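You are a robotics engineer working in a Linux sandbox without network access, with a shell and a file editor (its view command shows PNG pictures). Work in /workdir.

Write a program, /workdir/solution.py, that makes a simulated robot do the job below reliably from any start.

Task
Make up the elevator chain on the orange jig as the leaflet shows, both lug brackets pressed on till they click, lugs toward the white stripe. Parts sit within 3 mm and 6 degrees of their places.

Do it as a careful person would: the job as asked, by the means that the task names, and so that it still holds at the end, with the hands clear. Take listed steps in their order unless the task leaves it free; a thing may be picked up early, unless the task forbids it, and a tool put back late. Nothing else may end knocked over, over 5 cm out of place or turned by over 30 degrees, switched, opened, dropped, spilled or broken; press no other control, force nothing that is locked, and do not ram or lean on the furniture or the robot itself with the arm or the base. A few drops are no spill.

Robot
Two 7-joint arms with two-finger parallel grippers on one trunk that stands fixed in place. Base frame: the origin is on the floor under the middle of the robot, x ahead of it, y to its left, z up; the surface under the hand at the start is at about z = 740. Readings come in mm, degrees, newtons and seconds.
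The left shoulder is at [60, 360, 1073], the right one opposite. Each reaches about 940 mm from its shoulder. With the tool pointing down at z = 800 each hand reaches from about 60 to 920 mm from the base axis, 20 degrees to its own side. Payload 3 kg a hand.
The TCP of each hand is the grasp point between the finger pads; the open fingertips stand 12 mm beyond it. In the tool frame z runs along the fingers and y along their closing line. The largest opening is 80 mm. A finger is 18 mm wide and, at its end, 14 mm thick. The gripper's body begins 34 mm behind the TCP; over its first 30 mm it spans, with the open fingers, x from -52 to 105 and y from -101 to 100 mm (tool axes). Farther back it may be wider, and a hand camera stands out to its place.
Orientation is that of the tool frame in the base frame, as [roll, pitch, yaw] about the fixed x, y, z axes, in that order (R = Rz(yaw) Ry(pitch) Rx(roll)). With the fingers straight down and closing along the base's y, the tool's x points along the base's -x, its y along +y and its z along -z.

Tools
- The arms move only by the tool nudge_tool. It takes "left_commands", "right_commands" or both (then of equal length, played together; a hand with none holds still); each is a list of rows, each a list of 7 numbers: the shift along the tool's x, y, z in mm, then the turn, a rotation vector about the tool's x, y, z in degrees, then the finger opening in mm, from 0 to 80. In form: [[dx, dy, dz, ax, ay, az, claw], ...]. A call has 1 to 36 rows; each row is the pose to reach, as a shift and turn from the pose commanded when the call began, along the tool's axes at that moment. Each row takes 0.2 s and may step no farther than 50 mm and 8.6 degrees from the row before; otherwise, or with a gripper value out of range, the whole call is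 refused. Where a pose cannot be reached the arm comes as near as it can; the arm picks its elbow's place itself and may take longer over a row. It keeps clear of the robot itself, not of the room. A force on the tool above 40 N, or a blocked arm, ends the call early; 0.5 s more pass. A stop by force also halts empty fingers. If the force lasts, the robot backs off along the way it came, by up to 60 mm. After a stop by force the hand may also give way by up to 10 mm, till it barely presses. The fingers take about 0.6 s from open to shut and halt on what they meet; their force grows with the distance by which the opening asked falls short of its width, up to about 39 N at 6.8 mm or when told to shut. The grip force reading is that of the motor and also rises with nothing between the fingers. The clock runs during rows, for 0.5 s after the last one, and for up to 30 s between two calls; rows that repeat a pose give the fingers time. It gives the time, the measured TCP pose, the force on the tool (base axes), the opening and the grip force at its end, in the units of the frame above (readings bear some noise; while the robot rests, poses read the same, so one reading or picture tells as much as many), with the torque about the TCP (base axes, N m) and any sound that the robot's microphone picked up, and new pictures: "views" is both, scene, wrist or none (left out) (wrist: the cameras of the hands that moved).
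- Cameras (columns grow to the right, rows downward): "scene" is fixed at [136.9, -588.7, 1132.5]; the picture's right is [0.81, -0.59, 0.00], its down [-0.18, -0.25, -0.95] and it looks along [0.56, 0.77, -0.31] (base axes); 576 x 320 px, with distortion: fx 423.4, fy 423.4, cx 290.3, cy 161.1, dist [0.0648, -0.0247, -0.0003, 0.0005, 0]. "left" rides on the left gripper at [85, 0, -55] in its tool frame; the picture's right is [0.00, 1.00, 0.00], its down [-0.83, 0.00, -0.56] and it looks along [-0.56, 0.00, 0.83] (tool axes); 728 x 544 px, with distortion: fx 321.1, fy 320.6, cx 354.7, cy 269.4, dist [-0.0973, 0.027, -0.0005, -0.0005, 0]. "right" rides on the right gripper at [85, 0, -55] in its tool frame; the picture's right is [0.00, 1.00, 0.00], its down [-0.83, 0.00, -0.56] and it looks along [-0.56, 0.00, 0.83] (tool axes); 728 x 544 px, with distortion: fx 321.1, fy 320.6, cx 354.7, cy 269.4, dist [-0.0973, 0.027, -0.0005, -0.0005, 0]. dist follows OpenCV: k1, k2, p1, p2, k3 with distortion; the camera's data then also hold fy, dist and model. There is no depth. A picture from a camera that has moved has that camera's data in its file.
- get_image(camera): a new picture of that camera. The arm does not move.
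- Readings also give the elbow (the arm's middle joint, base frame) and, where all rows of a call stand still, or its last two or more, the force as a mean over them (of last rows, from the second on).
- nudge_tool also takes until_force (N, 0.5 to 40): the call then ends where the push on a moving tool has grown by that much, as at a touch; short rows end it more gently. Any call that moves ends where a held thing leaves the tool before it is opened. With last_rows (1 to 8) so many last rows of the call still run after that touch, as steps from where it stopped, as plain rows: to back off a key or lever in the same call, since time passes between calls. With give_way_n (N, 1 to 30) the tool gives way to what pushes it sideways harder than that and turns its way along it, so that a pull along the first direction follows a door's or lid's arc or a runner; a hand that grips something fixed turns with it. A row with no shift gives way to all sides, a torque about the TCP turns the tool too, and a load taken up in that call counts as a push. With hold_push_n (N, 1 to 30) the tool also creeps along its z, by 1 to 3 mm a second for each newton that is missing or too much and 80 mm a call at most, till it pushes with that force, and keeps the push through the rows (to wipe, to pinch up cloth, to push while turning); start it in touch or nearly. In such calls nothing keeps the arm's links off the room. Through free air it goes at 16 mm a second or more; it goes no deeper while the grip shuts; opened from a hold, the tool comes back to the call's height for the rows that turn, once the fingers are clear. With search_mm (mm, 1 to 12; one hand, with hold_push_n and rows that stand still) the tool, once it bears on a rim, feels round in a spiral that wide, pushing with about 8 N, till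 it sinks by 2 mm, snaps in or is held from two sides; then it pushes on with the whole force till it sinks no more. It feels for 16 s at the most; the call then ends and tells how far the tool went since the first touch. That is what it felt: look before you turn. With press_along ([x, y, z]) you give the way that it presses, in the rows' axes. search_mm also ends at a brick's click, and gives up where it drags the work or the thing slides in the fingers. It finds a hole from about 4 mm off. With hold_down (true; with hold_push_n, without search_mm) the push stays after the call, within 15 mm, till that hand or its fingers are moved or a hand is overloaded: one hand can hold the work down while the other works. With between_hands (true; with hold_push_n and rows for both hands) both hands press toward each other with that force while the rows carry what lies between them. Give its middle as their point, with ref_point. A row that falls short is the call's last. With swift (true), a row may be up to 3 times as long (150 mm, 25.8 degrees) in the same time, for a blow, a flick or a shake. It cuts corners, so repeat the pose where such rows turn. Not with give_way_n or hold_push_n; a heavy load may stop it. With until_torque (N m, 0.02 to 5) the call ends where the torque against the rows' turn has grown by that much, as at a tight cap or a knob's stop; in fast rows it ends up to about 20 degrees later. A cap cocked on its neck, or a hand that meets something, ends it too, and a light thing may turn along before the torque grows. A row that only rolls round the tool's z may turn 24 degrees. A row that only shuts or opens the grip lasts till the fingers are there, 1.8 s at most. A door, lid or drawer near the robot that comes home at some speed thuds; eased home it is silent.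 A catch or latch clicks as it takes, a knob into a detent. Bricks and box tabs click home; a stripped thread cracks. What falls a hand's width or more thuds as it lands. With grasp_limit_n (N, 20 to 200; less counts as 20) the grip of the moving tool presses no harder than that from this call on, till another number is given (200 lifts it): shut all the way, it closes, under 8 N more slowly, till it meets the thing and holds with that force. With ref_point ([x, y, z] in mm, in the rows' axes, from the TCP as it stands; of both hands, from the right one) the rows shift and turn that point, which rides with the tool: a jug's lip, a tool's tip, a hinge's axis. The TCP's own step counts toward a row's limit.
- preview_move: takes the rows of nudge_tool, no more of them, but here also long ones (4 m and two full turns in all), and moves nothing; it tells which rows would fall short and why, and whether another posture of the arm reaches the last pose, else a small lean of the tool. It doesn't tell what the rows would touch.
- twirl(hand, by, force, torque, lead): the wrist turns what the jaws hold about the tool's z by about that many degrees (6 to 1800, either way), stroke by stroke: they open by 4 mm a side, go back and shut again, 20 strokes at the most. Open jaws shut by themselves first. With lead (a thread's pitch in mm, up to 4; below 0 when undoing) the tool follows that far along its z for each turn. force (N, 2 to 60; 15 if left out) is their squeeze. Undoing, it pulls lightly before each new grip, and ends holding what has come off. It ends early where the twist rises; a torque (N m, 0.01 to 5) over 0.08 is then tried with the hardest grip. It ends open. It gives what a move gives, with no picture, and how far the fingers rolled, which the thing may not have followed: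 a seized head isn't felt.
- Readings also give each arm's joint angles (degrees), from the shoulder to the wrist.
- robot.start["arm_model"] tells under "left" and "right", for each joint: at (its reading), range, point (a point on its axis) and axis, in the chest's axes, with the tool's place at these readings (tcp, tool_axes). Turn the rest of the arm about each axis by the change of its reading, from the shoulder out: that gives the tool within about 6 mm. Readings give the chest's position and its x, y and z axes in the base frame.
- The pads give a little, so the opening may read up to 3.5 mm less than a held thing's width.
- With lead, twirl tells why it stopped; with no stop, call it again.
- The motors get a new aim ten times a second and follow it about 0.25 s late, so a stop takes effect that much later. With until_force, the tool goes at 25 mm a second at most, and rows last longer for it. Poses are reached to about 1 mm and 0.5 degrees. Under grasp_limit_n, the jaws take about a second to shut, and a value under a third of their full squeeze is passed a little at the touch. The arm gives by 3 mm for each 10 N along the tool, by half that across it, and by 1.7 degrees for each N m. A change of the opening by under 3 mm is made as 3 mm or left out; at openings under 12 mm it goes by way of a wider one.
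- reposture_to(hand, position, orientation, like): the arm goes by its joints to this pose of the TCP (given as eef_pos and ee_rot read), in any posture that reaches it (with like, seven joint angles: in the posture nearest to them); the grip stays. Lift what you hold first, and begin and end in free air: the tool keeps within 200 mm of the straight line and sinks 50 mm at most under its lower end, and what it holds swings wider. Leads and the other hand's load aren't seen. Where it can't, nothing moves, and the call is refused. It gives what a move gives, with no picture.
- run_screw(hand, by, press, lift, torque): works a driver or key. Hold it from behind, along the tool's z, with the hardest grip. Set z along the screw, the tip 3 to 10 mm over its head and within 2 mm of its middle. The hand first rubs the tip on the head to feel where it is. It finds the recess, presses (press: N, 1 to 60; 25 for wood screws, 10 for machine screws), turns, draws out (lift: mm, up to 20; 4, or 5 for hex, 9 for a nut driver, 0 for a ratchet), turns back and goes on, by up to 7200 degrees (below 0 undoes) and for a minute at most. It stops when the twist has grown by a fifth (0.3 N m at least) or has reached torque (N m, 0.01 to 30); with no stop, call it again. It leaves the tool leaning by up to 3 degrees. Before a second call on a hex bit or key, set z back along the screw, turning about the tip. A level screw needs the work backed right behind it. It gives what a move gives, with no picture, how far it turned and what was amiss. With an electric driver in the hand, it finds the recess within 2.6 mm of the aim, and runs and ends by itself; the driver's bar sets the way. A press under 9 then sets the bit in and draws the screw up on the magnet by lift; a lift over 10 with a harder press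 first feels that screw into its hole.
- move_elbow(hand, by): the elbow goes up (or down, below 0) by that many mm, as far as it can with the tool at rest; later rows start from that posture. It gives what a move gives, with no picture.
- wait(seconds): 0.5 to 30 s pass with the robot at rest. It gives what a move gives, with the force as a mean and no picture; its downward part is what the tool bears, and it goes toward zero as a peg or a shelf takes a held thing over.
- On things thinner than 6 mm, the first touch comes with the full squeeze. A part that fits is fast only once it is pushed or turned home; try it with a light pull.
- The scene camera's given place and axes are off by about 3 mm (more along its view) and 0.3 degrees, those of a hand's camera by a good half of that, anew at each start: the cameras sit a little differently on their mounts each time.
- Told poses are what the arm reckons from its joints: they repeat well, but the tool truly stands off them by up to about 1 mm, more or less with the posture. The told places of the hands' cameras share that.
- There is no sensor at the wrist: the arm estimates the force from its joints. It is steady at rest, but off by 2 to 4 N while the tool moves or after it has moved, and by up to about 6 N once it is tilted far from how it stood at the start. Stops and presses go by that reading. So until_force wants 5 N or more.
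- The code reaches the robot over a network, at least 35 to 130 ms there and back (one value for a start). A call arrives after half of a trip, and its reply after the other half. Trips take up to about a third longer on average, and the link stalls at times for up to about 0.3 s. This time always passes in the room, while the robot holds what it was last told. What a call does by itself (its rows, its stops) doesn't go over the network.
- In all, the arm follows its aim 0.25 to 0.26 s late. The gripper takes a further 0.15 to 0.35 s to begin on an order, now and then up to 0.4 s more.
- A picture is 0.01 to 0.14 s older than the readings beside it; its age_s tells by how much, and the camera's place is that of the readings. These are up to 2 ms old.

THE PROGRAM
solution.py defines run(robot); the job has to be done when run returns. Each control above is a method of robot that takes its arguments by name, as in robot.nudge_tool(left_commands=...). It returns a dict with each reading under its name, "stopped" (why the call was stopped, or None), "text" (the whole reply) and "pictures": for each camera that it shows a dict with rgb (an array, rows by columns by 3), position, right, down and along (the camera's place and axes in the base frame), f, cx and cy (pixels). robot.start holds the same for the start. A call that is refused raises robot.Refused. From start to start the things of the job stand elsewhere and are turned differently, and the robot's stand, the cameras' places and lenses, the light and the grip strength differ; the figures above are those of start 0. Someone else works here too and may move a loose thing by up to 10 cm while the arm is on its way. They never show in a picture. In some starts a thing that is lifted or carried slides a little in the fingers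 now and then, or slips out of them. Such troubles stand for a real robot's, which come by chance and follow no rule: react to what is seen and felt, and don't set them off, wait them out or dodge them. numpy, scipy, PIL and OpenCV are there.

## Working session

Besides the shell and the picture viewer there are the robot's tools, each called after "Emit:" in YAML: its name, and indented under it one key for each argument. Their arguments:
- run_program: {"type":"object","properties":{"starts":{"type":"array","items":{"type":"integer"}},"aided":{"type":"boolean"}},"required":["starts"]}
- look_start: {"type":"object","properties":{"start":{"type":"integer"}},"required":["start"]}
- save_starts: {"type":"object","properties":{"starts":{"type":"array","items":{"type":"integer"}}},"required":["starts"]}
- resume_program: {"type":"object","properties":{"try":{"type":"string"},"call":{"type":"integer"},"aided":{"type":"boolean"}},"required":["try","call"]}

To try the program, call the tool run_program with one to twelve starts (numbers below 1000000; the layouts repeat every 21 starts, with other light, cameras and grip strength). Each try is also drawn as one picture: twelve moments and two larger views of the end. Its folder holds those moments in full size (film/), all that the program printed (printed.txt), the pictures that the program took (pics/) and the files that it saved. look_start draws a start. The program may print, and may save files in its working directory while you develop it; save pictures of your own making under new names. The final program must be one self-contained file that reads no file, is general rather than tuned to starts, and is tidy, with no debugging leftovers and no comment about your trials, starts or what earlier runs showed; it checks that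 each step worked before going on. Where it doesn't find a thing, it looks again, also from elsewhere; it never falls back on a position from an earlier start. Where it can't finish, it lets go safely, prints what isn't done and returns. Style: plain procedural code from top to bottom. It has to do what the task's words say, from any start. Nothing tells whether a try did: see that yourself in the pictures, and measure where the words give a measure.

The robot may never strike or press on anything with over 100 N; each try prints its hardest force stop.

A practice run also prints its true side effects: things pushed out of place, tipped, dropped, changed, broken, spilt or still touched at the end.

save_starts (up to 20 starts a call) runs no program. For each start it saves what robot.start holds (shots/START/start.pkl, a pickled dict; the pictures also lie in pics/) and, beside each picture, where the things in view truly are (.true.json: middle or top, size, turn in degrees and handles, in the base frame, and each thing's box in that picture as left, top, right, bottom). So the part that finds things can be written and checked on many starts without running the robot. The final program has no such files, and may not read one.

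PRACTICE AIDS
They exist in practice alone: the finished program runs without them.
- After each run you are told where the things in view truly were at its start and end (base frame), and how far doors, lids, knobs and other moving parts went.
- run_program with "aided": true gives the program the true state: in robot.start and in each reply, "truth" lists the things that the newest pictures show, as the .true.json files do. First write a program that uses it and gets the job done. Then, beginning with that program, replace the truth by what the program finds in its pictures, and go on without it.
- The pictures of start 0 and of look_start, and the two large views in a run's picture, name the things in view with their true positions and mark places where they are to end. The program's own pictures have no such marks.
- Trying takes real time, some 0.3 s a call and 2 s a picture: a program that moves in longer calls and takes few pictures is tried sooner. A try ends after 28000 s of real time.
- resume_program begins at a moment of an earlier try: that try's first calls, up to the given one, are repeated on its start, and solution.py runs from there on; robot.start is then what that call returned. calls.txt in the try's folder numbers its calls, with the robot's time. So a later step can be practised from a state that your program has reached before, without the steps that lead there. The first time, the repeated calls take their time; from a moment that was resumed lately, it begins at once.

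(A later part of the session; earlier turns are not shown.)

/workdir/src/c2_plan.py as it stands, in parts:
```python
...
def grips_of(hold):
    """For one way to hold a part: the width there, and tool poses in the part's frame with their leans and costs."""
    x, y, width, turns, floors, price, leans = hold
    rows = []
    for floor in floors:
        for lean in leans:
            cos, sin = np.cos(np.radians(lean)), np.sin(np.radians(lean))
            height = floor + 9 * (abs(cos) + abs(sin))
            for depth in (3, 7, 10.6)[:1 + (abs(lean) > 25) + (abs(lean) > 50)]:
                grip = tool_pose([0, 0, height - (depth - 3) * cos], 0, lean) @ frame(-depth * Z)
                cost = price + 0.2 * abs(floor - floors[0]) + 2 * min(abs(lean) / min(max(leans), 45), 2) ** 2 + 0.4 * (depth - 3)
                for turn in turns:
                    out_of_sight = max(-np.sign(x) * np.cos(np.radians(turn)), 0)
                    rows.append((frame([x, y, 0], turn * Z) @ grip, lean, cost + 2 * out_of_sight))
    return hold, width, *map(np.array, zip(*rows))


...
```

```bash
cd /workdir && grep -v -E "^[0-9]+ (view|bearer|CHECK|reposture)" runs/018_start45/log.txt | cut -c1-220
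```

```text
1036 resumed /workdir/runs/016_start45 151
1078 survey [('lug', 830, -159, 768, 89, 0.67)]
1078 no plan lug bracket [ 830.39 -159.45  767.67] y-102.0 t89.4
1078 PLAN lug bracket [ 830.39 -159.45  767.67] y-102.0 t89.4 -> [620.31  -0.36 754.  ] t89 right 0 9.0 29.0 22.18 False
1113 measure lug bracket [ 830.17 -159.79  768.5 ] y-102.2 t89.2 moved [-0.21 -0.34  0.83] 0.62 393 TRUTH [845.0, -163.0, 768.0] y-102.0 t90 d[-0.41  0.11  0.71]
1119 down [ 0.3  -0.05  0.29] stretch 680.54 [ -6.  68.  28.  64. -14.  42. -59.]
1121 grip True 3.7 39.0 [-1.4, -0.3, -1.7]
1125 TEXT stopped in row 16 (right hand): the held thing left the tool; the commanded pose is now the measured one
1125 SETBACK a lug bracket slipped out of the fingers [621.  -60.5 832.8]
1166 survey [('lug', 621, -108, 768, 90, 0.74)]
1166 PLAN lug bracket [ 621.18 -107.63  768.35] y-103.9 t89.8 -> [620.31  -0.36 754.  ] t35 left -90 44.0 64.0 23.16 False
1209 measure lug bracket [ 621.7  -108.77  769.33] y-103.4 t89.8 moved [ 0.52 -1.14  0.98] 0.19 439 TRUTH [653.0, -41.0, 768.0] y-103.0 t90 d[-16.95 -71.18   1.39]
1209 SETBACK a lug bracket is not where it was seen [ 634.2 -137.4  817.1]
1246 survey [('lug', 638, -38, 768, 91, 0.74)]
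1246 no plan lug bracket [638.   -38.22 768.41] y-102.7 t90.8
1246 PLAN lug bracket [638.   -38.22 768.41] y-102.7 t90.8 -> [620.31  -0.36 754.  ] t91 right 0 6.0 26.0 21.51 False
1283 measure lug bracket [638.3  -37.55 768.4 ] y-102.7 t89.1 moved [ 0.3   0.67 -0.01] 0.63 396 TRUTH [653.0, -41.0, 768.0] y-103.0 t90 d[-0.31  0.2   0.64]
1288 down [-0.61  0.16  0.06] stretch 578.81 [ 12.  46.  19.  99. -24.  38. -27.]
1289 grip True 4.1 39.4 [-0.8, -0.9, 0.1]
1291 in hand [-0.01 -0.02  0.01] [-0.04  0.06  0.16] 0.2 [0.8  0.42 1.55] [-0.11  1.32  0.97] 0.32 149
1294 board -0.65
1295 SETBACK a lug bracket does not lie level on the board [607.8   1.8 775.8]
1336 survey [('lug', 605, 6, 766, 106, 0.52)]
1406 survey [('lug', 606, 0, 768, 90, 0.72)]
1406 no plan lug bracket [605.54  -0.11 768.32] y-94.9 t90.3
1406 SLIDE lug bracket [605.54  -0.11 768.32] y-94.9 t90.3 left [620.23  -1.37 794.79] y180.0 t180.0 [ 15.22 -19.83   0.  ]
1455 push 8 {} [629.8 -16.5 770.4] [-4.3, 5.0, 11.1] None
1456 eased [630.3 -18.5 770.2] [-0.8, 1.3, 1.8]
1456 SETBACK a lug bracket lies where no hand can take it [630.3 -18.5 770.2]
1492 survey [('lug', 616, -15, 768, 90, 0.74)]
1492 no plan lug bracket [615.51 -14.59 768.25] y-92.5 t90.3
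1492 PLAN lug bracket [615.51 -14.59 768.25] y-92.5 t90.3 -> [620.31  -0.36 754.  ] t90 left 0 6.0 26.0 21.26 False
1533 measure lug bracket [615.87 -14.04 768.71] y-92.9 t90.7 moved [0.36 0.55 0.47] 0.61 415 TRUTH [631.0, -15.0, 768.0] y-93.0 t90 d[-0.4   0.22  0.53]
1540 down [-0.42  0.13 -0.62] stretch 591.34 [ 18.  47.  18.  96. -20.  40. -51.]
1541 grip True 3.7 39.0 [0.8, 1.9, -0.5]
1543 in hand [ 0.06 -0.05 -0.  ] [-0.    0.    0.21] 0.21 [-0.08 -0.79 -1.79] [0.66 0.87 4.98] 0.38 151
1548 stop left touch [-0.84 -0.04 -4.46] [-0.7, 0.9, 0.0]
1548 board 3.01
1549 SETBACK a lug bracket does not lie level on the board [609.3   0.3 780.1]
1585 survey [('lug', 607, -2, 768, 90, 0.73)]
1585 no plan lug bracket [606.76  -2.49 767.75] y-93.2 t90.3
1585 PLAN lug bracket [606.76  -2.49 767.75] y-93.2 t90.3 -> [620.31  -0.36 754.  ] t90 left 0 6.0 26.0 21.34 False
1628 measure lug bracket [607.41  -2.57 768.45] y-93.2 t90.5 moved [ 0.65 -0.08  0.71] 0.6 415 TRUTH [622.0, -3.0, 768.0] y-93.0 t90 d[ 0.14 -0.39  0.33]
1633 down [ 0.26  0.25 -0.05] stretch 575.07 [ 19.  45.  15. 100. -16.  36. -54.]
1634 grip True 4.1 38.8 [1.4, -2.1, 0.7]
1636 in hand [ 0.   -0.05  0.  ] [ 0.06  0.19 -0.13] 0.28 [0.49 0.57 1.5 ] [1.09 0.62 3.02] 0.45 149
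1639 board -0.66
1640 SETBACK a lug bracket does not lie level on the board [632.9   1.1 777.4]
1676 survey [('lug', 631, 0, 769, 90, 0.7)]
1676 PLAN lug bracket [630.79  -0.47 768.51] y-91.8 t90.2 -> [620.31  -0.36 754.  ] t35 left -90 44.0 64.0 23.16 False
1719 measure lug bracket [630.3   -0.18 768.28] y-92.2 t88.7 moved [-0.48  0.28 -0.24] 0.59 443 TRUTH [646.0, -1.0, 768.0] y-92.0 t90 d[-0.96  0.26  0.61]
1724 down [ 0.58  0.18 -0.23] stretch 607.64 [  18.   51.   15.   91.  -19.   40. -139.]
1725 grip True 43.3 39.3 [1.5, -0.7, -1.8]
1728 in hand [-0.02  0.24  0.02] [-0.02  0.01  0.78] 0.39 [-0.1   0.24 -0.01] [-1.14  1.38  1.42] 0.48 118
1734 stop left touch [ 1.47  0.11 -0.23] [-1.7, -1.1, 0.3]
1734 board -0.16
1735 PLAN lug bracket [620.31  -0.36 754.  ] y-90.0 t0.0 -> [770.32 -23.82 797.  ] t0 right 10 4.0 24.0 1.56 True
1754 measure lug bracket [620.22  -0.87 753.91] y-90.6 t0.5 moved [-0.09 -0.51 -0.1 ] 0.58 425 TRUTH [620.0, -1.0, 769.0] y-91.0 t0 d[ 0.18  0.01 -0.35]
1760 down [-0.8   0.06 -0.28] stretch 578.56 [ 13.  47.  20. 100. -10.  31. -55.]
1761 grip True 3.7 38.8 [-0.6, -2.0, -1.0]
1766 in hand [-0.04 -0.05  0.01] [-0.06  0.02  0.16] 0.57 [-0.01  0.2   0.91] [ 0.33  0.85 -0.15] 0.58 328
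1771 stop right touch [-0.75 -0.2  -3.21] [-0.2, -1.4, -0.5]
1771 lowered lug bracket 1.79 [0.21 0.18 1.79] [-0.2, -1.4, -0.5] stretch 696.91
1775 TEXT heard: snap
1775 push 30 {} [782.2 -25.6 817.2] [3.1, 0.4, 27.6] None
1776 eased [782.3 -25.6 817.3] [1.5, -2.4, 8.5]
1776 left 0.49 clicks 1
```

```bash
cd /workdir && cat src/c1_find.py
```

```text
# ---------------------------------------------------------------- finding the loose parts

LEVELS = np.arange(TABLE_Z + 3, TABLE_Z + 85, 4.0)
SURE = 0.56
REVERSIBLE = ("roller", "sidebar")


def hues(colours):
    """Two measures of colour and a less telling one of brightness."""
    return np.log(colours + 1e-3) @ np.array([[10, -5, 1], [0, 10, 1], [-10, -5, 1]], np.float32)


def faces_seen(shape, eye):
    """Points on the faces that a shape turns to an eye."""
    points, normals = shape["skin"][::23], shape["normals"][::23]
    return points[((unit(eye - points) * normals).sum(1) > 0.5) & ~hidden(shape, points + 0.5 * normals, eye)]


def views_down_on(pose, views):
    return [view for view in views if unit(view["eye"] - pose[:3, 3])[2] > 0.65]


def hues_on(part, views):
    """The hues that the views show on the faces of a part, and whether each is from its plate."""
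    found, on_plate = [np.zeros((0, 3))], []
    for view in views_down_on(part["pose"], views):
        faces = faces_seen(SHAPES[part["kind"]], carry(inverse(part["pose"]), view["eye"]))
        pixels, inside = project(view, carry(part["pose"], faces))
        inside &= unhidden(view, carry(part["pose"], faces), neighbours(part["pose"], state["placed"]))
        found.append(hues(view["image"][pixel_cells(pixels[inside])]))
        on_plate += list(faces[inside, 2] <= PLATE_T)
    return np.vstack(found), np.array(on_plate, bool)


def learn_hues(views):
    """Note for each kind of part the hues of its plate and of the rest."""
    for kind in {part["kind"] for part in state["loose"]}:
        found, on_plate = map(np.concatenate, zip(*[hues_on(part, views) for part in state["loose"] if part["kind"] == kind]))
        state["hues"][kind] = [np.median(found[some], 0).astype(np.float32) for some in (on_plate, ~on_plate) if some.sum() > 20]


def likeness(kind, found):
    """How like those of a kind of part some hues are, from 0 to 1."""
    return np.exp(-np.min([np.square(found - known) @ np.ones(3, np.float32) for known in state["hues"].get(kind) or [found]], 0))


def edge_volume(views, kind=None):
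    """For each level, each of eight directions and each ground cell, how clear an edge the views show
    there, from 0 to 255; and in a ninth place how like that of a kind of part the colour is."""
    grid = ground_grid(BOARD_Z)
    volume, seen, windows = np.zeros((len(LEVELS), 9, *grid.shape[:2]), np.uint8), np.full(grid.shape[:2], 0.03, np.float32), []
    for view in views:
        steep = unit(view["eye"] - grid)[..., 2] * project(view, grid)[1]
        for window in ndimage.find_objects((steep > 0.7).astype(int)):
            free = unhidden(view, grid[window].reshape(-1, 3), ()).reshape(steep[window].shape) & (steep[window] > 0)
            weight = (ndimage.binary_erosion(free, iterations=3) * steep[window] ** 6).astype(np.float32)
            seen[window] += weight
            windows.append((view, window, weight))
    for view, window, weight in windows:
        image, weight = cv2.GaussianBlur(view["image"], (0, 0), 0.8), 255 * weight / seen[window]
        for level, z in enumerate(LEVELS):
            pixels = project(view, grid[window] + (z - BOARD_Z) * Z)[0]
            flat = sample(image, pixels)
            share = weight * (0.45 + 0.55 * sample(view["open"], pixels)) if "open" in view else weight
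            dx, dy = (cv2.Sobel(flat, cv2.CV_32F, k, 1 - k) / 8 for k in (0, 1))
            even, odd = (dy * dy - dx * dx) @ np.ones(3, np.float32), (-2 * dx * dy) @ np.ones(3, np.float32)
            strength = np.hypot(even, odd) + 0.3 ** 2
            for way in range(8):
                turn = np.float32(way * np.pi / 4)
                clear = np.maximum(even * np.cos(turn) + odd * np.sin(turn), 0) / strength
                volume[level, way][window] += (share * clear * clear * clear).astype(np.uint8)
            if kind:
                volume[level, 8][window] += (weight * likeness(kind, hues(flat))).astype(np.uint8)
    return volume


def resting_poses(kind, places, yaw):
    """Poses of a part that lies on the board, leans on its edge, lies beside it or is racked."""
    local = carry(inverse(state["jig"]), places)[:, :2]
    beyond = (local - np.clip(local, BOARD[0:4:2], BOARD[1:4:2])) @ state["jig"][:3, :2].T
    gap, outward, spin = np.linalg.norm(beyond, axis=1), unit(beyond), frame(turn=yaw * Z)
    extent = ROLLER_R if kind == "roller" else PLATE_R + HALF * abs(outward @ spin[:3, 0])
    tilt = np.zeros(len(places))
    for _ in range(4):
        tilt = np.arctan2(BOARD_Z - TABLE_Z, gap + extent * np.cos(tilt)) * (gap > 0) * (gap < extent)
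    poses = np.tile(spin, (len(places), 1, 1))
    leaning = tilt > 0
    poses[leaning, :3, :3] = Rotation.from_rotvec((np.cross(Z, outward) * tilt[:, None])[leaning]).as_matrix() @ spin[:3, :3]
    poses[:, :2, 3] = places[:, :2]
    poses[:, 2, 3] = np.where(gap > 0, TABLE_Z + extent * np.sin(tilt), BOARD_Z)
    return np.concatenate([poses, shifted(poses[gap == 0], RACK_TOP * Z)]).astype(np.float32)


def spread_over(weights, count):
    """A number of indices, lying the closer the greater the weights are."""
    return np.searchsorted(np.cumsum(weights), np.linspace(0.1, weights.sum() - 0.1, count))


def scan(kind, volume, places):
    """The poses of a part whose upper rims fit the edge volume best, at each place, and their scores."""
    shape = SHAPES[kind]
    rows = shape["edges"][shape["edges"][:, 5] > 0.9]
    rows = rows[~hidden(shape, rows[:, :3] + 1.5 * (rows[:, 3:6] + rows[:, 6:9]), 1e4 * Z)]
    rows = rows[spread_over(np.where(abs(rows[:, 6]) > 0.01, 1.0, 0.2), 48)]
    points = np.c_[rows[:, :3] + rows[:, 9:10] * rows[:, 6:9], np.ones(len(rows))].astype(np.float32)
    directions = np.degrees(np.arctan2(rows[:, 7], rows[:, 6])) + 90
    to_cells = np.array([[0, 0, 0.25, 0.5 - LEVELS[0] / 4], [1 / CELL, 0, 0, 0.5 - AREA[0][0] / CELL],
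                         [0, 1 / CELL, 0, 0.5 - AREA[1][0] / CELL]], np.float32)
    best = scores = None
    for yaw in np.arange(0, {"roller": 1, "lug bracket": 360}.get(kind, 180), 7.5):
        poses = resting_poses(kind, places, yaw)
        cells = ((to_cells @ poses).transpose(1, 0, 2).reshape(-1, 4) @ points.T).astype(np.int32).reshape(3, len(poses), -1)
        ways = np.round((directions + yaw) / 22.5).astype(np.int32) % 8
        score = volume.take(((cells[0] * 9 + ways) * volume.shape[2] + cells[1]) * volume.shape[3] + cells[2]).mean(1)
        if best is None:
            best, scores = poses, score
        best[score > scores], scores = poses[score > scores], np.maximum(score, scores)
    return best.astype(float), scores


def spine(kind, pose):
    return carry(pose, np.linspace(-HALF * X, HALF * X, 5) * (kind != "roller") + 2 * Z)


def crowding(kind, poses, part):
    """Which of the poses would take up the room of a part."""
    near = np.linalg.norm(poses[:, :2, 3] - part["pose"][:2, 3], axis=1) < 100
    gaps = spine(kind, poses[near])[:, :, None, :2] - spine(part["kind"], part["pose"])[:, :2]
    near[near] = np.linalg.norm(gaps, axis=3).min((1, 2)) < 23
    return near


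def neighbours(pose, parts):
    return [part for part in parts if 0 < np.linalg.norm(part["pose"][:3, 3] - pose[:3, 3]) < 130]


def face_up(kind, pose):
    """The same pose with the upper face counted as the top, for a part that is alike on both faces."""
    if kind in REVERSIBLE and pose[2, 2] < 0:
        return pose @ frame(2 * SHAPES[kind]["middle"], 180 * X)
    return pose


def levelled(kind, pose, views, others):
    """The pose of a part fitted anew as lying level, if it lies on the table, the board or a rack."""
    for level in (TABLE_Z, BOARD_Z, BOARD_Z + RACK_TOP):
        if tilt_of(pose) < 4.5 and abs(pose[2, 3] - level) < 1.6:
            return fit(kind, frame([*pose[:2, 3], level], yaw_of(pose) * Z), views, (2, 2, 1e-3, 1e-3, 1e-3, 2), others, reaches=(3, 2))[0]
    return pose


def near_board(aside, before, behind):
    """Which ground cells lie on the board or within some margins of it."""
    local = carry(inverse(state["jig"]), ground_grid(BOARD_Z))[..., :2]
    return ((local > np.subtract(BOARD[0:4:2], (aside, before))) & (local < np.add(BOARD[1:4:2], (aside, behind)))).all(-1)


def try_pose(kind, guess, views, others):
    """A candidate for a part, fitted to the views that look down on it."""
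    pose, quality, count = fit(kind, guess, views_down_on(guess, views), (4, 4, 4, 10, 10, 6), neighbours(guess, others), slide=4)
    return {"kind": kind, "pose": face_up(kind, pose), "quality": quality * min(count / 150, 1)}


def best_of(found, wanted):
    found = sorted(found, key=lambda part: -part["quality"])
    return [part for kind, number in wanted.items() for part in [p for p in found if p["kind"] == kind][:number]]


def find_upright(views, wanted):
    """Look for the wanted numbers of parts that lie the right way up beside the jig."""
    volume = edge_volume(views)
    grid = ground_grid(BOARD_Z)
    local = carry(inverse(state["jig"]), grid)[..., :2]
    busy = ndimage.uniform_filter(volume[3:7, :8].max((0, 1)) / 255, 21) > 0.08
    busy &= near_board(130, 65, 65) & (abs(local) > [JIG_HALF, JIG_SIDE]).any(-1) & (np.indices(busy.shape).sum(0) % 2 == 0)
    scans = {kind: scan(kind, volume, grid[busy]) for kind in wanted}
    found = []
    for _ in range(45):
        poses, scores = max(scans.values(), key=lambda pair: pair[1].max())
        site, top = poses[scores.argmax(), :3, 3], scores.max()
        trials = []
        for kind, (poses, scores) in scans.items():
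            here = np.linalg.norm(poses[:, :2, 3] - site[:2], axis=1) < 9
            if scores[here].max() > 0.6 * top:
                for flip in (0, 180) if kind == "lug bracket" else (0,):
                    trials.append(try_pose(kind, poses[(scores * here).argmax()] @ frame(turn=flip * Z), views, state["placed"]))
                scores[here] = 0
        best = max(trials, key=lambda trial: trial["quality"], default=None)
        if best and best["quality"] > 0.48:
            found.append(dict(best, pose=levelled(best["kind"], best["pose"], views, state["placed"])))
            for kind, (poses, scores) in scans.items():
                scores[crowding(kind, poses, best)] = 0
        sure = [part["kind"] for part in found if part["quality"] > SURE]
        if all(sure.count(kind) >= number for kind, number in wanted.items()):
            break
    return best_of(found, wanted)


def scan_tumbled(kind, volume, sites):
    """For each way in which a part may have fallen, its best pose among the sites (level, x and y cells); the best first."""
    shape, results = SHAPES[kind], []
    strides = np.array(volume.strides)
    bases = (sites @ strides[[0, 2, 3]]).astype(np.int32)
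    for pitch in (0,) if kind == "roller" else (0, -18, 18, -38, 38):
        for roll in (0, -22, 22, -45, 45, -66, 66, -87, 87) + (() if kind in REVERSIBLE else (-106, 106, -132, 132, -155, 155, 180)):
            attitude = frame(turn=pitch * Y) @ frame(turn=roll * X) @ frame(-shape["middle"])
            attitude[2, 3] -= carry(attitude, shape["skin"])[:, 2].min()
            eye = carry(inverse(attitude), 1e4 * Z)
            points, _, tangents = edges_seen(shape, eye)
            telling = np.hypot(*(tangents @ attitude[:3, :3].T)[:, :2].T) * np.where(abs(tangents[:, 0]) > 0.9999, 0.4, 1.0)
            chosen, faces = spread_over(telling, 56), faces_seen(shape, eye)
            faces = faces[spread_over(np.ones(len(faces)), 14)]
            for yaw in np.arange(0, 360 if kind == "lug bracket" else 180, 7.5):
                pose = frame(turn=yaw * Z) @ attitude
                spots, along = carry(pose, np.vstack([points[chosen], faces])), tangents[chosen] @ pose[:3, :3].T
                ways = np.r_[np.round(np.degrees(np.arctan2(along[:, 1], along[:, 0])) / 22.5) % 8, [8] * len(faces)]
                offsets = np.round(np.c_[np.maximum(spots[:, 2] - 1, 0) / 4, ways, spots[:, :2] / CELL]) @ strides
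                values = volume.take(offsets.astype(np.int32)[:, None] + bases, mode="clip")
                scores = values[:len(chosen)].mean(0) * np.minimum(values[len(chosen):].mean(0), 130)
                level, x, y = sites[scores.argmax()]
                results.append((scores.max(), shifted(pose, [AREA[0][0] + CELL * x, AREA[1][0] + CELL * y, LEVELS[level] - 1])))
    return [pose for _, pose in sorted(results, key=lambda result: -result[0])]


def try_tumbled(kind, guess, views, others):
    """A candidate for a fallen part, which must also have the right colour."""
    part = try_pose(kind, guess, views, others)
    alike = likeness(kind, hues_on(part, views)[0])
    return dict(part, quality=part["quality"] * min(2 * alike.sum() / (len(alike) + 1), 1))


def find_tumbled(views, kind, known):
    """Look for a part in any attitude, also on the jig, where the work place has changed since the first look."""
    change = mosaic(views, ground_grid(BOARD_Z + 8)) - state["first look"]
    changed = ndimage.binary_opening(abs(change - np.median(change, (0, 1))).max(2) > 0.16)
    changed = ndimage.binary_dilation(changed, iterations=4) & near_board(150, 55, 60)
    views = [blind_to(view, [{"kind": "jig", "pose": state["jig"]}, *known]) for view in views]
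    volume = edge_volume(views, kind)
    volume *= changed
    likely = np.any([np.linalg.norm((ground_grid(0) - place)[..., :2], axis=2) < 130 for place in state["mishaps"]], 0)
    volume[:, :8] >>= np.uint8(1) - likely
    rounded = ndimage.uniform_filter(volume[2:14, [1, 2, 3, 5, 6, 7]].max(1).mean(0), 45)
    busy = changed & (rounded > 0.12 * rounded.max()) & (np.indices(changed.shape).sum(0) % 2 == 0)
    heights = terrain(known)
    low, high = ndimage.minimum_filter(heights[::2, ::2], 45), ndimage.maximum_filter(heights[::2, ::2], 25)
    sites = np.array([(level, *cell) for level in (0, 3, 5, 7, 9, 11, 13, 15)
                      for cell in np.argwhere(busy & (low < LEVELS[level] + 4) & (high > LEVELS[level] - 6))])
    state["nsites"], state["dbg"] = len(sites), (changed, volume[5, :8].max(0) / 255, busy)  #D
    marks, tried, trials = SHAPES[kind]["middle"] + [[30, 0, 0], [-30, 0, 0], [0, 0, 25], [0, 0, 0]], np.zeros((0, 4, 3)), []
    heights, points = widen(heights, 3), SHAPES[kind]["skin"][::10]
    for guess in scan_tumbled(kind, volume, sites) if len(sites) else ():
        gaps = np.linalg.norm(tried - carry(guess, marks), axis=2)
        if headroom(heights, guess, points) < 6 and (gaps.max(1) > 8).all() and (gaps[:, 2:].max(1) < 16).sum() < 6:
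            tried = np.vstack([tried, [carry(guess, marks)]])
            trials.append(try_tumbled(kind, guess, views, known))
            if len(trials) > 90 or trials[-1]["quality"] > 0.66:
                break
    state["trials"] = list(trials)  #D
    trials = [try_tumbled(kind, trial["pose"], views, known) for trial in best_of(trials, {kind: 6})]
    return best_of([trial for trial in trials if trial["quality"] > 0.45 and headroom(heights, trial["pose"], points) < 3], {kind: 1})


def find_parts(views, wanted):
    """Look through the views for the wanted numbers of loose parts."""
    upright = find_upright(views, wanted)
    found = [part for part in upright if part["quality"] > SURE]
    for kind, number in wanted.items():
        for _ in range(number - sum(part["kind"] == kind for part in found)):
            doubtful = [part for part in upright if part["kind"] == kind and not any(crowding(kind, part["pose"][None], other)[0] for other in found)]
            best = best_of(doubtful + find_tumbled(views, kind, state["placed"] + found), {kind: 1})
            if not best:
                break
            found += best
    return found
```

```bash
cd /workdir && cat src/a_geom.py src/b_edge.py src/c0_calib.py
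```

```text
"""Make up the elevator chain on the orange jig.

Parts are found and measured by fitting their outlines to the hand cameras' pictures.
Poses are 4 x 4 matrices in the base frame; lengths are in mm and angles in degrees.
A part's own frame sits in the middle of its underside, with x along it and z up.
"""
from contextlib import suppress
from functools import cache

import cv2
import numpy as np
from scipy import ndimage
from scipy.spatial.transform import Rotation

# The parts' sizes.
PITCH = 63.5
HALF = PITCH / 2
PLATE_R, PLATE_T = 14.55, 4.0
PIN_R, PIN_TOP = 4.6, 37.8
BUSH_R, BUSH_BORE, BUSH_TOP = 7.45, 4.9, 26.7
ROLLER_R, ROLLER_BORE, ROLLER_TOP = 19.6, 8.0, 18.0
LUG_HALF, LUG_Y, LUG_TOP = 21.8, 12.55, 29.5
JIG_HALF, JIG_SIDE, JIG_FLOOR, JIG_TOP, PEG_TOP = 185.0, 28.2, 12.0, 15.8, 26.7
POCKET_HALF, RAIL_HALF, RAIL_Y, RAIL_TOP, STRIPE_Y, STRIPE_TOP = 47.0, 21.8, 19.45, 15.2, 23.15, 16.3
BAR_BORE, LUG_BORE, PLATE_BEVEL = 8.15, 5.1, 1.35
BOARD = (-360.0, 360.0, -205.0, 105.0, -14.0, 0.0)
RACK_TOP = 12.0

# The robot.
SIDE = {"left": 1, "right": -1}
TABLE_Z, BOARD_Z = 740.0, 754.0
AREA, CELL = ((440.0, 1080.0), (-640.0, 720.0)), 2.0
TIP, FULL_STRETCH = 12.0, 719.0
X, Y, Z = np.eye(3)

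state = {}


class Setback(Exception):
    """A step went wrong, so the parts have to be looked for again."""


class Stuck(Exception):
    """The job can't be finished."""


# ---------------------------------------------------------------- geometry

def frame(position=(0, 0, 0), turn=(0, 0, 0)):
    pose = np.eye(4)
    pose[:3, :3] = Rotation.from_rotvec(turn, degrees=True).as_matrix()
    pose[:3, 3] = position
    return pose


def inverse(pose):
    return np.linalg.inv(pose)


def carry(pose, points):
    """Points taken from the frame of a pose, or of a stack of poses, into its parent frame."""
    points = np.asarray(points, float)
    if pose.ndim == 2:
        return points @ pose[:3, :3].T + pose[:3, 3]
    return points @ pose[:, :3, :3].transpose(0, 2, 1) + pose[:, None, :3, 3]


def shifted(pose, shift):
    return frame(shift) @ pose


def turn_of(pose):
    return Rotation.from_matrix(pose[..., :3, :3]).as_rotvec(degrees=True)


def unit(vectors):
    return vectors / (np.linalg.norm(vectors, axis=-1, keepdims=True) + 1e-12)


def wrap(angle):
    return (angle + 180) % 360 - 180


def yaw_of(pose):
    return np.degrees(np.arctan2(pose[..., 1, 0], pose[..., 0, 0]))


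def tilt_of(pose):
    return np.degrees(np.arccos(np.clip(pose[..., 2, 2], -1, 1)))


def tool_pose(position, yaw=0.0, lean=0.0):
    """Fingers down; at yaw 0 the camera looks ahead, and a lean raises its gaze."""
    return frame(position, yaw * Z) @ frame(turn=(180 - lean) * Y)


# ---------------------------------------------------------------- shapes of the things
# An edge sample is a row of: the bevel's centre (3), the normals of the two faces that
# meet there (3 + 3), the bevel's radius, and whether it also shows as a crease.

def edge(corners, first, second, bevel=0.0, crease=1.0):
    corners, first, second = np.broadcast_arrays(corners, first, second)
    extra = np.tile([bevel, crease], (len(corners), 1))
    return np.hstack([corners - bevel * (first + second), first, second, extra])


def between(start, end, step=2.5):
    count = max(2, int(np.linalg.norm(np.subtract(end, start)) / step))
    return np.linspace(start, end, 2 * count + 1)[1::2]


def spokes(radius, start=0, end=360, step=1.8):
    angles = np.radians(between([start], [end], np.degrees(step / radius)))
    return np.cos(angles) * X + np.sin(angles) * Y


def ring_edges(x, radius, z, up, outward=1, bevel=0.0):
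    ways = spokes(radius)
    return edge(radius * ways + [x, 0, z], up * Z, outward * ways, bevel)


def post_edges(x, radius, bottom, top):
    """The top rim, the foot and the flanks of an upright cylinder."""
    axis = between([x, 0, bottom + 1], [x, 0, top - 1.5])
    flanks = [edge(axis + radius * (a + b), a, b, radius, 0.0) for a in (X, -X) for b in (Y, -Y)]
    return flanks + [ring_edges(x, radius, top, 1), ring_edges(x, radius, bottom, 1 if bottom else -1)]


def plate_edges():
    rows = []
    for z, up in ((0, -Z), (PLATE_T, Z)):
        for side in (-1, 1):
            ways = side * spokes(PLATE_R, -90, 90, 2.5)
            rows.append(edge(PLATE_R * ways + [side * HALF, 0, z], up, ways, PLATE_BEVEL))
            flank = between([-HALF, side * PLATE_R, z], [HALF, side * PLATE_R, z])
            rows.append(edge(flank, up, side * Y, PLATE_BEVEL))
    return rows


def lid_edges(box, bevel=0.0):
    """The four edges round the top of a box."""
    x0, x1, y0, y1, _, z = box
    sides = [((x0, y0), (x1, y0), -Y), ((x0, y1), (x1, y1), Y), ((x0, y0), (x0, y1), -X), ((x1, y0), (x1, y1), X)]
    return [edge(between([*a, z], [*b, z], 3.0), Z, way, bevel) for a, b, way in sides]


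def skin(shape, step):
    """Points that cover a shape's surface, with their normals."""
    rows = []
    for x0, x1, y0, y1, z0, z1 in shape["boxes"]:
        spans = [np.linspace(a, b, int((b - a) / step) + 2) for a, b in ((x0, x1), (y0, y1), (z0, z1))]
        for axis in range(3):
            for end, way in ((0, -1), (-1, 1)):
                face = [span[[end]] if k == axis else span for k, span in enumerate(spans)]
                points = np.stack(np.meshgrid(*face), -1).reshape(-1, 3)
                rows.append(np.hstack([points, np.tile(way * np.eye(3)[axis], (len(points), 1))]))
    for x, radius, z0, z1 in shape["posts"]:
        ways = spokes(radius, step=step)
        rows += [np.hstack([radius * ways + [x, 0, z], ways]) for z in np.linspace(z0, z1, int((z1 - z0) / step) + 2)]
        for r in np.arange(radius, 0.3, -step):
            ways = spokes(r, step=step)
            rows += [np.hstack([r * ways + [x, 0, z], 0 * ways + up]) for z, up in ((z0, -Z), (z1, Z))]
    rows = np.vstack(rows)
    for x, radius in shape["holes"]:
        rows = rows[np.hypot(rows[:, 0] - x, rows[:, 1]) > radius]
    return rows[:, :3], rows[:, 3:]


def make_shape(kind):
    """Boxes, upright posts and through holes that make up a thing, and its edges."""
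    boxes, posts, holes, edges = [], [], [], []
    if kind == "jig":
        inner, outer = PITCH - POCKET_HALF, PITCH + POCKET_HALF
        boxes = [(a, b, -JIG_SIDE, STRIPE_Y, 0, JIG_TOP) for a, b in ((-JIG_HALF, -outer), (-inner, inner), (outer, JIG_HALF))]
        boxes += [(x - RAIL_HALF, x + RAIL_HALF, y - 4, y + 4, 0, RAIL_TOP) for x in (-PITCH, PITCH) for y in (-RAIL_Y, RAIL_Y)]
        edges = [row for box in boxes for row in lid_edges(box) if row[0, 1] < STRIPE_Y - 1]
        boxes += [(-JIG_HALF, JIG_HALF, STRIPE_Y, JIG_SIDE, 0, STRIPE_TOP), (-JIG_HALF, JIG_HALF, -JIG_SIDE, JIG_SIDE, 0, JIG_FLOOR)]
        edges += lid_edges(boxes[-2])[:2]
        for x in (-5 * HALF, 5 * HALF):
            posts.append((x, PIN_R, JIG_TOP, PEG_TOP))
            edges += post_edges(x, PIN_R, JIG_TOP, PEG_TOP)
    elif kind == "roller":
        posts, holes = [(0, ROLLER_R, 0, ROLLER_TOP)], [(0, ROLLER_BORE)]
        edges = post_edges(0, ROLLER_R, 0, ROLLER_TOP)
        edges += [ring_edges(0, ROLLER_BORE, z, up, -1) for z, up in ((0, -1), (ROLLER_TOP, 1))]
    else:
        boxes, edges = [(-HALF, HALF, -PLATE_R, PLATE_R, 0, PLATE_T)], plate_edges()
        radius, top, bore = {"pin link": (PIN_R, PIN_TOP, 0), "bush link": (BUSH_R, BUSH_TOP, BUSH_BORE),
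                             "sidebar": (0, PLATE_T, BAR_BORE), "lug bracket": (0, PLATE_T, LUG_BORE)}[kind]
        for x in (-HALF, HALF):
            posts.append((x, PLATE_R, 0, PLATE_T))
            if radius:
                posts.append((x, radius, PLATE_T, top))
                edges += post_edges(x, radius, PLATE_T, top)
            if bore:
                holes.append((x, bore))
                edges += [ring_edges(x, bore, z, up, -1, 0.5) for z, up in ((0, -1), (top, 1))]
        if kind == "lug bracket":
            boxes.append((-LUG_HALF, LUG_HALF, LUG_Y - 2, LUG_Y + 2, PLATE_T, LUG_TOP))
            edges += lid_edges(boxes[-1], 0.6)
            edges.append(edge(between([-LUG_HALF, LUG_Y - 2, PLATE_T], [LUG_HALF, LUG_Y - 2, PLATE_T]), Z, -Y))
            for a in (X, -X):
                for b in (Y, -Y):
                    corner = LUG_HALF * a + 2 * b + LUG_Y * Y
                    edges.append(edge(between(corner + 5 * Z, corner + (LUG_TOP - 2) * Z), a, b, 0.6))
    shape = {"boxes": boxes, "posts": posts, "holes": holes, "edges": np.vstack(edges)}
    shape["skin"], shape["normals"] = skin(shape, 1.0)
    shape["middle"] = Z * shape["skin"][:, 2].max() / 2
    return shape


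SHAPES = {kind: make_shape(kind) for kind in ("jig", "pin link", "bush link", "roller", "sidebar", "lug bracket")}


def finger_boxes(opening):
    """The two fingers as boxes in the tool frame."""
    steps = [(9, 0, 14, -6, TIP), (10, 9, 19, -13, -6), (11, 11, 23, -20, -13), (11, 11, 27, -34, -20)]
    return [(-w, w, *sorted((side * (opening / 2 + a), side * (opening / 2 + b))), z0, z1)
            for w, a, b, z0, z1 in steps for side in (-1, 1)]


HAND_BOXES = [(-24, 24, -102, 102, -100, -34), (-53, -24, -17, 17, -82, -42), (72, 110, -15, 15, -84, -45), (24, 72, -6, 6, -98, -66)]


def block(boxes):
    return {"boxes": boxes, "posts": [], "holes": []}


def hidden(shape, points, eye):
    """Which points the shape hides from the eye; all in the shape's own frame."""
    ways = unit(eye - points)
    ways[np.abs(ways) < 1e-9] = 1e-9

    def slab(low, high, axis):
        a, b = (low - points[:, axis]) / ways[:, axis], (high - points[:, axis]) / ways[:, axis]
        return np.minimum(a, b), np.maximum(a, b)

    def off_axis(x, along):
        return np.hypot(points[:, 0] + along * ways[:, 0] - x, points[:, 1] + along * ways[:, 1])

    def solid(enter, leave):
        blocked = leave > enter
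        for x, radius in shape["holes"]:
            blocked &= np.maximum(off_axis(x, enter), off_axis(x, leave)) > radius
        return blocked

    result = np.zeros(len(points), bool)
    for x, radius, z0, z1 in shape["posts"]:
        enter, leave = slab(z0, z1, 2)
        enter = np.maximum(enter, 0)
        nearest = ((x - points[:, 0]) * ways[:, 0] - points[:, 1] * ways[:, 1]) / (ways[:, 0] ** 2 + ways[:, 1] ** 2)
        result |= solid(enter, leave) & (off_axis(x, np.clip(nearest, enter, leave)) < radius)
    for box in shape["boxes"]:
        (a0, a1), (b0, b1), (c0, c1) = (slab(box[2 * axis], box[2 * axis + 1], axis) for axis in range(3))
        result |= solid(np.maximum(np.maximum(a0, b0), np.maximum(c0, 0)), np.minimum(np.minimum(a1, b1), c1))
    return result


# ---------------------------------------------------------------- pictures and edge fitting

def aim_view(view):
    """Set a view's camera pose from its tool pose and the hand's camera mount."""
    view["camera"] = view["tool"] @ state["mount"][view["hand"]]
    view["eye"] = view["camera"][:3, 3]
    view["to_camera"] = inverse(view["camera"])
    return view


def make_view(picture, hand, tool, opening):
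    return aim_view({"lens": picture, "hand": hand, "tool": tool, "held": [], "fingers": block(finger_boxes(opening + 3) + finger_boxes(opening)[:2]),
                     "image": cv2.GaussianBlur(np.sqrt(picture["rgb"].astype(np.float32) + 15), (0, 0), 0.7)})


def project(view, points):
    """Pixels of points, and whether they fall into the picture."""
    lens = view["lens"]
    local = carry(view["to_camera"], points)
    depth = np.maximum(local[..., 2], 1.0)
    x, y = np.clip(local[..., 0] / depth, -2, 2), np.clip(local[..., 1] / depth, -2, 2)
    k1, k2, p1, p2, k3 = lens["dist"]
    r2 = x * x + y * y
    gain = 1 + r2 * (k1 + r2 * (k2 + r2 * k3))
    u = lens["f"] * (x * gain + 2 * p1 * x * y + p2 * (r2 + 2 * x * x)) + lens["cx"]
    v = lens["fy"] * (y * gain + p1 * (r2 + 2 * y * y) + 2 * p2 * x * y) + lens["cy"]
    rows, columns = lens["rgb"].shape[:2]
    return np.stack([u, v], -1), (local[..., 2] > 20) & (u > 4) & (u < columns - 5) & (v > 4) & (v < rows - 32)


def sample(image, pixels, method=cv2.INTER_LINEAR):
    pixels = pixels.astype(np.float32)
    return cv2.remap(image, pixels[..., 0], pixels[..., 1], method, borderMode=cv2.BORDER_REPLICATE)


def unhidden(view, points, others):
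    """Which points are hidden neither by the fingers nor by the other things."""
    free = np.ones(len(points), bool)
    for shape, pose in [(view["fingers"], view["tool"])] + [(SHAPES[o["kind"]], o["pose"]) for o in [*others, *view["held"]]]:
        back = inverse(pose)
        free &= ~hidden(shape, carry(back, points), carry(back, view["eye"]))
    return free


def edges_seen(shape, eye):
    """The points of a shape's edges that show to an eye, points just outside them, and the edges' directions."""
    rows = shape["edges"]
    centre, first, second, bevel, crease = rows[:, :3], rows[:, 3:6], rows[:, 6:9], rows[:, 9:10], rows[:, 10]
    sight = eye - centre
    a, b = (first * sight).sum(1, keepdims=True), (second * sight).sum(1, keepdims=True)
    contour = a * b < 0
    outward = unit(np.where(contour, abs(b) * first + abs(a) * second, first + second))
    points = centre + bevel * outward
    probes = points + 0.75 * outward
    keep = np.flatnonzero(contour[:, 0] | ((a[:, 0] > 0) & (crease > 0)))
    keep = keep[~hidden(shape, probes[keep], eye)]
    return points[keep], probes[keep], np.cross(first[keep], second[keep])


def outline(view, kind, pose, others=()):
    """The points of a thing's edges that a view shows, and the edges' directions there."""
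    points, probes, tangents = edges_seen(SHAPES[kind], carry(inverse(pose), view["eye"]))
    points = carry(pose, points)
    pixels, shown = project(view, points)
    shown &= unhidden(view, carry(pose, probes), others)
    if "open" in view:
        shown[shown] = view["open"][pixel_cells(pixels[shown])] > 0
    return points[shown], tangents[shown] @ pose[:3, :3].T


def pixel_cells(pixels):
    return tuple(np.round(pixels[:, ::-1]).astype(int).T)


def blind_to(view, things):
    """The view with the edges of known things masked out."""
    mask = np.ones(view["image"].shape[:2], np.float32)
    for thing in things:
        mask[pixel_cells(project(view, outline(view, thing["kind"], thing["pose"])[0])[0])] = 0
    return dict(view, open=cv2.erode(mask, np.ones((5, 5))))


def match_edges(view, points, tangents, reach, slide=0):
    """For each edge point, the offset in pixels to the picture's edge, that edge's weight, and the
    offset's gradient with respect to the point. The outline may first slide as a whole to its best fit."""
    across = unit(np.cross(tangents, view["eye"] - points))
    pixels, ahead, aside = project(view, np.stack([points, points + 0.1 * tangents, points + 0.1 * across]))[0]
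    along = unit(ahead - pixels)
    normal = np.stack([-along[:, 1], along[:, 0]], -1)
    gradient = across * 10 * ((aside - pixels) * normal).sum(1, keepdims=True)
    steps = np.arange(-reach - slide - 1, reach + slide + 1.01, 0.5)
    comb = pixels[:, None] + normal[:, None] * steps[:, None]
    profile = sum(sample(view["image"], comb + k * along[:, None], cv2.INTER_CUBIC) for k in (-1, 0, 1)) / 3
    slope = np.linalg.norm(profile[:, 2:] - profile[:, :-2], axis=2)
    before, at, after, steps = slope[:, :-2], slope[:, 1:-1], slope[:, 2:], steps[2:-2]
    shifts = np.mgrid[-slide:slide + 1, -slide:slide + 1].reshape(2, -1)
    expected = normal @ shifts[:, np.hypot(*shifts) <= slide]
    support = np.sqrt(np.take_along_axis(at, np.round(2 * (expected - steps[0])).astype(int), 1))
    expected = expected[:, [support.sum(0).argmax()]]
    merit = np.where((at >= before) & (at >= after), np.sqrt(at), 0) * np.exp(-((steps - expected) / reach) ** 2)
    best = np.arange(len(points)), merit.argmax(1)
    before, at, after = before[best], at[best], after[best]
    offset = steps[best[1]] + 0.25 * np.clip((before - after) / np.minimum(before - 2 * at + after, -1e-9), -1, 1)
    return offset, (merit[best] > 0) * at ** 2 / (at ** 2 + 0.25 ** 2), gradient


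def motion_columns(gradient, points, pose):
    """How edge offsets change with a shift and a turn of the points in the axes of a pose."""
    return np.hstack([gradient @ pose[:3, :3], np.radians(np.cross(points - pose[:3, 3], gradient) @ pose[:3, :3])])


def robust_solve(columns, offsets, weights, scale, stiffness, strain):
    """The least squares step that shrugs off outliers, with springs toward the first guess."""
    step = np.zeros(columns.shape[1])
    for _ in range(4):
        trust = 0.5 * weights / (1 + ((offsets - columns @ step) / scale) ** 2)
        step = np.linalg.solve((columns.T * trust) @ columns + np.diag(stiffness), columns.T @ (trust * offsets) - stiffness * strain)
    return step


def fit(kind, guess, views, spread, others=(), slide=0, reaches=(5, 4, 3, 2, 2)):
    """Refine a pose; spread is how far off the guess may be, along and about the thing's own axes.
    Gives the pose, the share of its outline that the pictures bear out, and the outline's length."""
    middle = frame(SHAPES[kind]["middle"])
    start = pose = guess @ middle
    quality = count = 0
    for reach in reaches:
        found = []
        for view in views:
            points, tangents = outline(view, kind, pose @ inverse(middle), others)
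            if len(points) > 10:
                offsets, weights, gradient = match_edges(view, points, tangents, reach, 0 if count else slide)
                found.append((motion_columns(gradient, points, pose), offsets, weights))
        if not found:
            return guess, 0.0, 0
        columns, offsets, weights = (np.concatenate(part) for part in zip(*found))
        moved = inverse(start) @ pose
        step = robust_solve(columns, offsets, weights, 0.35 * reach, 1 / np.square(spread), np.r_[moved[:3, 3], turn_of(moved)])
        pose = pose @ frame(step[:3], step[3:])
        quality, count = np.mean(weights * np.exp(-(offsets - columns @ step) ** 2 / 1.2)), len(offsets)
    return pose @ inverse(middle), quality, count


# ---------------------------------------------------------------- the jig and the camera mounts

def ground_grid(z):
    return np.stack(np.meshgrid(np.arange(*AREA[0], CELL), np.arange(*AREA[1], CELL), [z], indexing="ij"), -1)[:, :, 0]


def mosaic(views, grid):
    """The logarithms of the colours that the views show at the points of a grid."""
    total, seen = np.zeros(grid.shape), np.full(grid.shape, 1e-9)
    for view in views:
        pixels, inside = project(view, grid)
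        inside &= unhidden(view, grid.reshape(-1, 3), ()).reshape(inside.shape)
        weight = (inside * unit(view["eye"] - grid)[..., 2] ** 8)[..., None]
        total += weight * np.log(sample(view["lens"]["rgb"], pixels) + 8.0)
        seen += weight
    return total / seen


def largest_patch(mask):
    labels = ndimage.label(mask)[0]
    return mask & (labels == np.bincount(labels[mask], minlength=1).argmax())


def spot_jig(views):
    """The jig's rough pose from the reddest patch in the pictures, its y toward the white stripe."""
    grid = ground_grid(BOARD_Z + JIG_TOP)
    colours = mosaic(views, grid)
    redness = ndimage.median_filter(colours[..., 0] - colours[..., 1], 3)
    patch = largest_patch(ndimage.binary_opening(redness > np.mean(np.percentile(redness, [90, 99])), iterations=2))
    centre, size, yaw = cv2.minAreaRect(grid[patch][:, :2].astype(np.float32))
    if abs(max(size) - 2 * JIG_HALF) > 30 or min(size) > 2 * JIG_SIDE + 15:
        return None
    poses = [frame([*centre, BOARD_Z], (yaw + 90 * (size[0] < size[1]) + flip) * Z) for flip in (0, 180)]
    stripe = between([-150, JIG_SIDE, 0], [150, JIG_SIDE, 0])
    cells = [np.round((carry(pose, stripe)[:, :2] - grid[0, 0, :2]) / CELL).astype(int).T for pose in poses]
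    return poses[np.argmax([np.mean(colours[..., 2][tuple(cell)]) for cell in cells])] @ frame(2.5 * Y)


def calibrate(views, jig):
    """Fit the jig's pose and both camera mounts to pictures of the jig. Gives the pose and the fit's quality."""
    hands = list(SIDE)
    stiffness = 1 / np.square(np.r_[10, 10, 0.1, 0.02, 0.02, 2, [3, 3, 3, 0.3, 0.3, 0.3] * 2, [0.2, 0.2, 0.2, 0.03, 0.03, 0.03] * len(views)])
    total = np.zeros(len(stiffness))
    for reach, slide in ((4, 16), (3, 6), (3, 0), (2, 0), (2, 0)):
        found = []
        for number, view in enumerate(views):
            points, tangents = outline(aim_view(view), "jig", jig)
            if len(points) > 150:
                offsets, weights, gradient = match_edges(view, points, tangents, reach, slide)
                columns = np.zeros((len(points), len(total)))
                columns[:, :6] = motion_columns(gradient, points, jig)
                for first in (6 + 6 * hands.index(view["hand"]), 18 + 6 * number):
                    columns[:, first:first + 6] = -motion_columns(gradient, points, view["camera"])
                found.append((columns, offsets, weights))
        columns, offsets, weights = (np.concatenate(part) for part in zip(*found))
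        step = robust_solve(columns, offsets, weights, 0.35 * reach, stiffness, total)
        total[:18] += step[:18]
        jig = jig @ frame(step[:3], step[3:6])
        for hand, change in zip(hands, step[6:18].reshape(2, 6)):
            state["mount"][hand] = state["mount"][hand] @ frame(change[:3], change[3:])
    for view in views:
        aim_view(view)
    return jig, np.mean(weights * np.exp(-(offsets - columns @ step) ** 2 / 1.2))
```

```bash
cd /workdir && python3 - <<'E'
p='src/c2_plan.py'; s=open(p).read()
old='for depth in (3, 7, 10.6)[:1 + (abs(lean) > 25) + (abs(lean) > 50)]:'
new='for depth in [depth for depth, least_lean in ((3, 0), (7, 30), (10.6, 55), (11.7, 85)) if abs(lean) >= least_lean]:'
assert old in s
s=s.replace(old,new)
open(p,'w').write(s)
E
./build.sh; cat dev/t_stray.py; cat dev/off.py | head -40
```

```text
1653 solution.py
__name__='x'
exec(open('/workdir/dev/t_tumble.py').read())
def tx(pl): return f"{pl['hand']} x{pl['hold'] and pl['hold'][0]} wl{180-tilt_of(pl['part']['pose']@pl['grip']):.0f} w{pl['width']} lean{pl['lean']} seated{pl['seated']} rel{tilt_of(pl['release']):.0f} c{pl['cost']:.1f}" if pl['cost']<np.inf else 'NONE'
for a in sys.argv[1:]:
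    r,t=a.split('@'); f=f'/tmp/stray_{a}.pk'
    if not os.path.exists(f):
        V,T,ks=survey_views(r,int(t)); wanted={k:n-sum(p['kind']==k for p in state['placed']) for k,n in WANT.items()}
        state['loose']=find_parts(V,{k:n for k,n in wanted.items() if n}); pickle.dump({k:state[k] for k in ('loose','placed','jig','ground')},open(f,'wb'))
    state.update(pickle.load(open(f,'rb')))
    for k in STEPS:
        for part,seat in pairs_of(k):
            if tilt_of(part['pose'])>42 or on_the_jig(part) or (k=='sidebar' and abs(part['pose'][2,3]-766)>1):
                t0=time.time(); pl=plan_makeshift(part); t1=time.time(); h,tool,shift=plan_slide(part)
                print(a,k,show(part['pose']),tx(pl),f'{t1-t0:.0f}s','| slide',h,tool is not None and show(tool),shift,f'{time.time()-t1:.0f}s',flush=True)
import glob,pickle,sys,os,time
os.chdir('/workdir')
for f in sorted(glob.glob('src/[a-z]*.py')): exec(compile(open(f).read(),f,'exec'))
np.set_printoptions(suppress=True, precision=2, linewidth=220)
def log(*a): pass
state.update(missed=[],held=None,placed=[])
def truth_of(*a): return ""
KIND={'chain roller':'roller','inner sidebar':'sidebar'}
def loadv(f,own=False):
    d=pickle.load(open(f,'rb')); lens=dict(d['lens']); lens['rgb']=cv2.imdecode(np.frombuffer(d['png'],np.uint8),1)
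    state.setdefault('mount',{})
    if own or d['hand'] not in state['mount']: state['mount'][d['hand']]=d['mount']
    v=make_view(lens,d['hand'],d['tool'],d['opening']); v['truth']=d['truth']; return v
def loadrun(r):
    state['mount']={}
    return [loadv(f) for f in sorted(glob.glob(f'{r}/v*.pkl'))]
def overlay(v,things,scale=2,flip=True):
    im=cv2.resize(v['lens']['rgb'][...,::-1],None,fx=scale,fy=scale,interpolation=cv2.INTER_CUBIC)
    for t in things:
        P,_=outline(v,t['kind'],t['pose'])
        for u in project(v,P)[0]: cv2.circle(im,tuple(np.round((u+.5)*scale-.5).astype(int)),0 if scale<3 else 1,(0,255,0),-1)
    return im[::-1,::-1].copy() if flip else im
def show(T): return f"{T[:3,3]} yaw {yaw_of(T):.1f} tilt {tilt_of(T):.1f}"
def loadcal(r):
    V=loadrun(r); j,state['mount']=pickle.load(open(r+'/cal.pk','rb'))
    for v in V: aim_view(v)
    return V,j
def toimg(c): return np.clip(np.exp(c)-8,0,255).astype(np.uint8)[::-1,::-1,::-1]
WANT={"pin link":2,"bush link":3,"roller":6,"sidebar":3,"lug bracket":2}
def nearest(T,p):
    c=carry(p['pose'],SHAPES[p['kind']]['middle']); T=[t for t in T if 'board' not in t['name']]
    t=min(T,key=lambda t:np.linalg.norm(c-t['centre'])); return t,c-t['centre']
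SEATS={"pin link":((-2,2),12),"bush link":((-4,0,4),16),"roller":((-5,-3,-1,1,3,5),20),"sidebar":((-4,0,4),39),"lug bracket":((-2,2),43)}
def truthparts(s):
    import json
    T={}
    for c in ['scene','left','right']:
        for t in json.load(open(f'shots/{s}/pics/000_{c}.true.json'))['things']: T[(t['name'],tuple(t['centre']))]=t
    T=list(T.values()); y0=min(t['centre'][1] for t in T if t['name']=='lug bracket')+270
    state['jig']=frame([770,y0,754],-90*Z); out=[]
```

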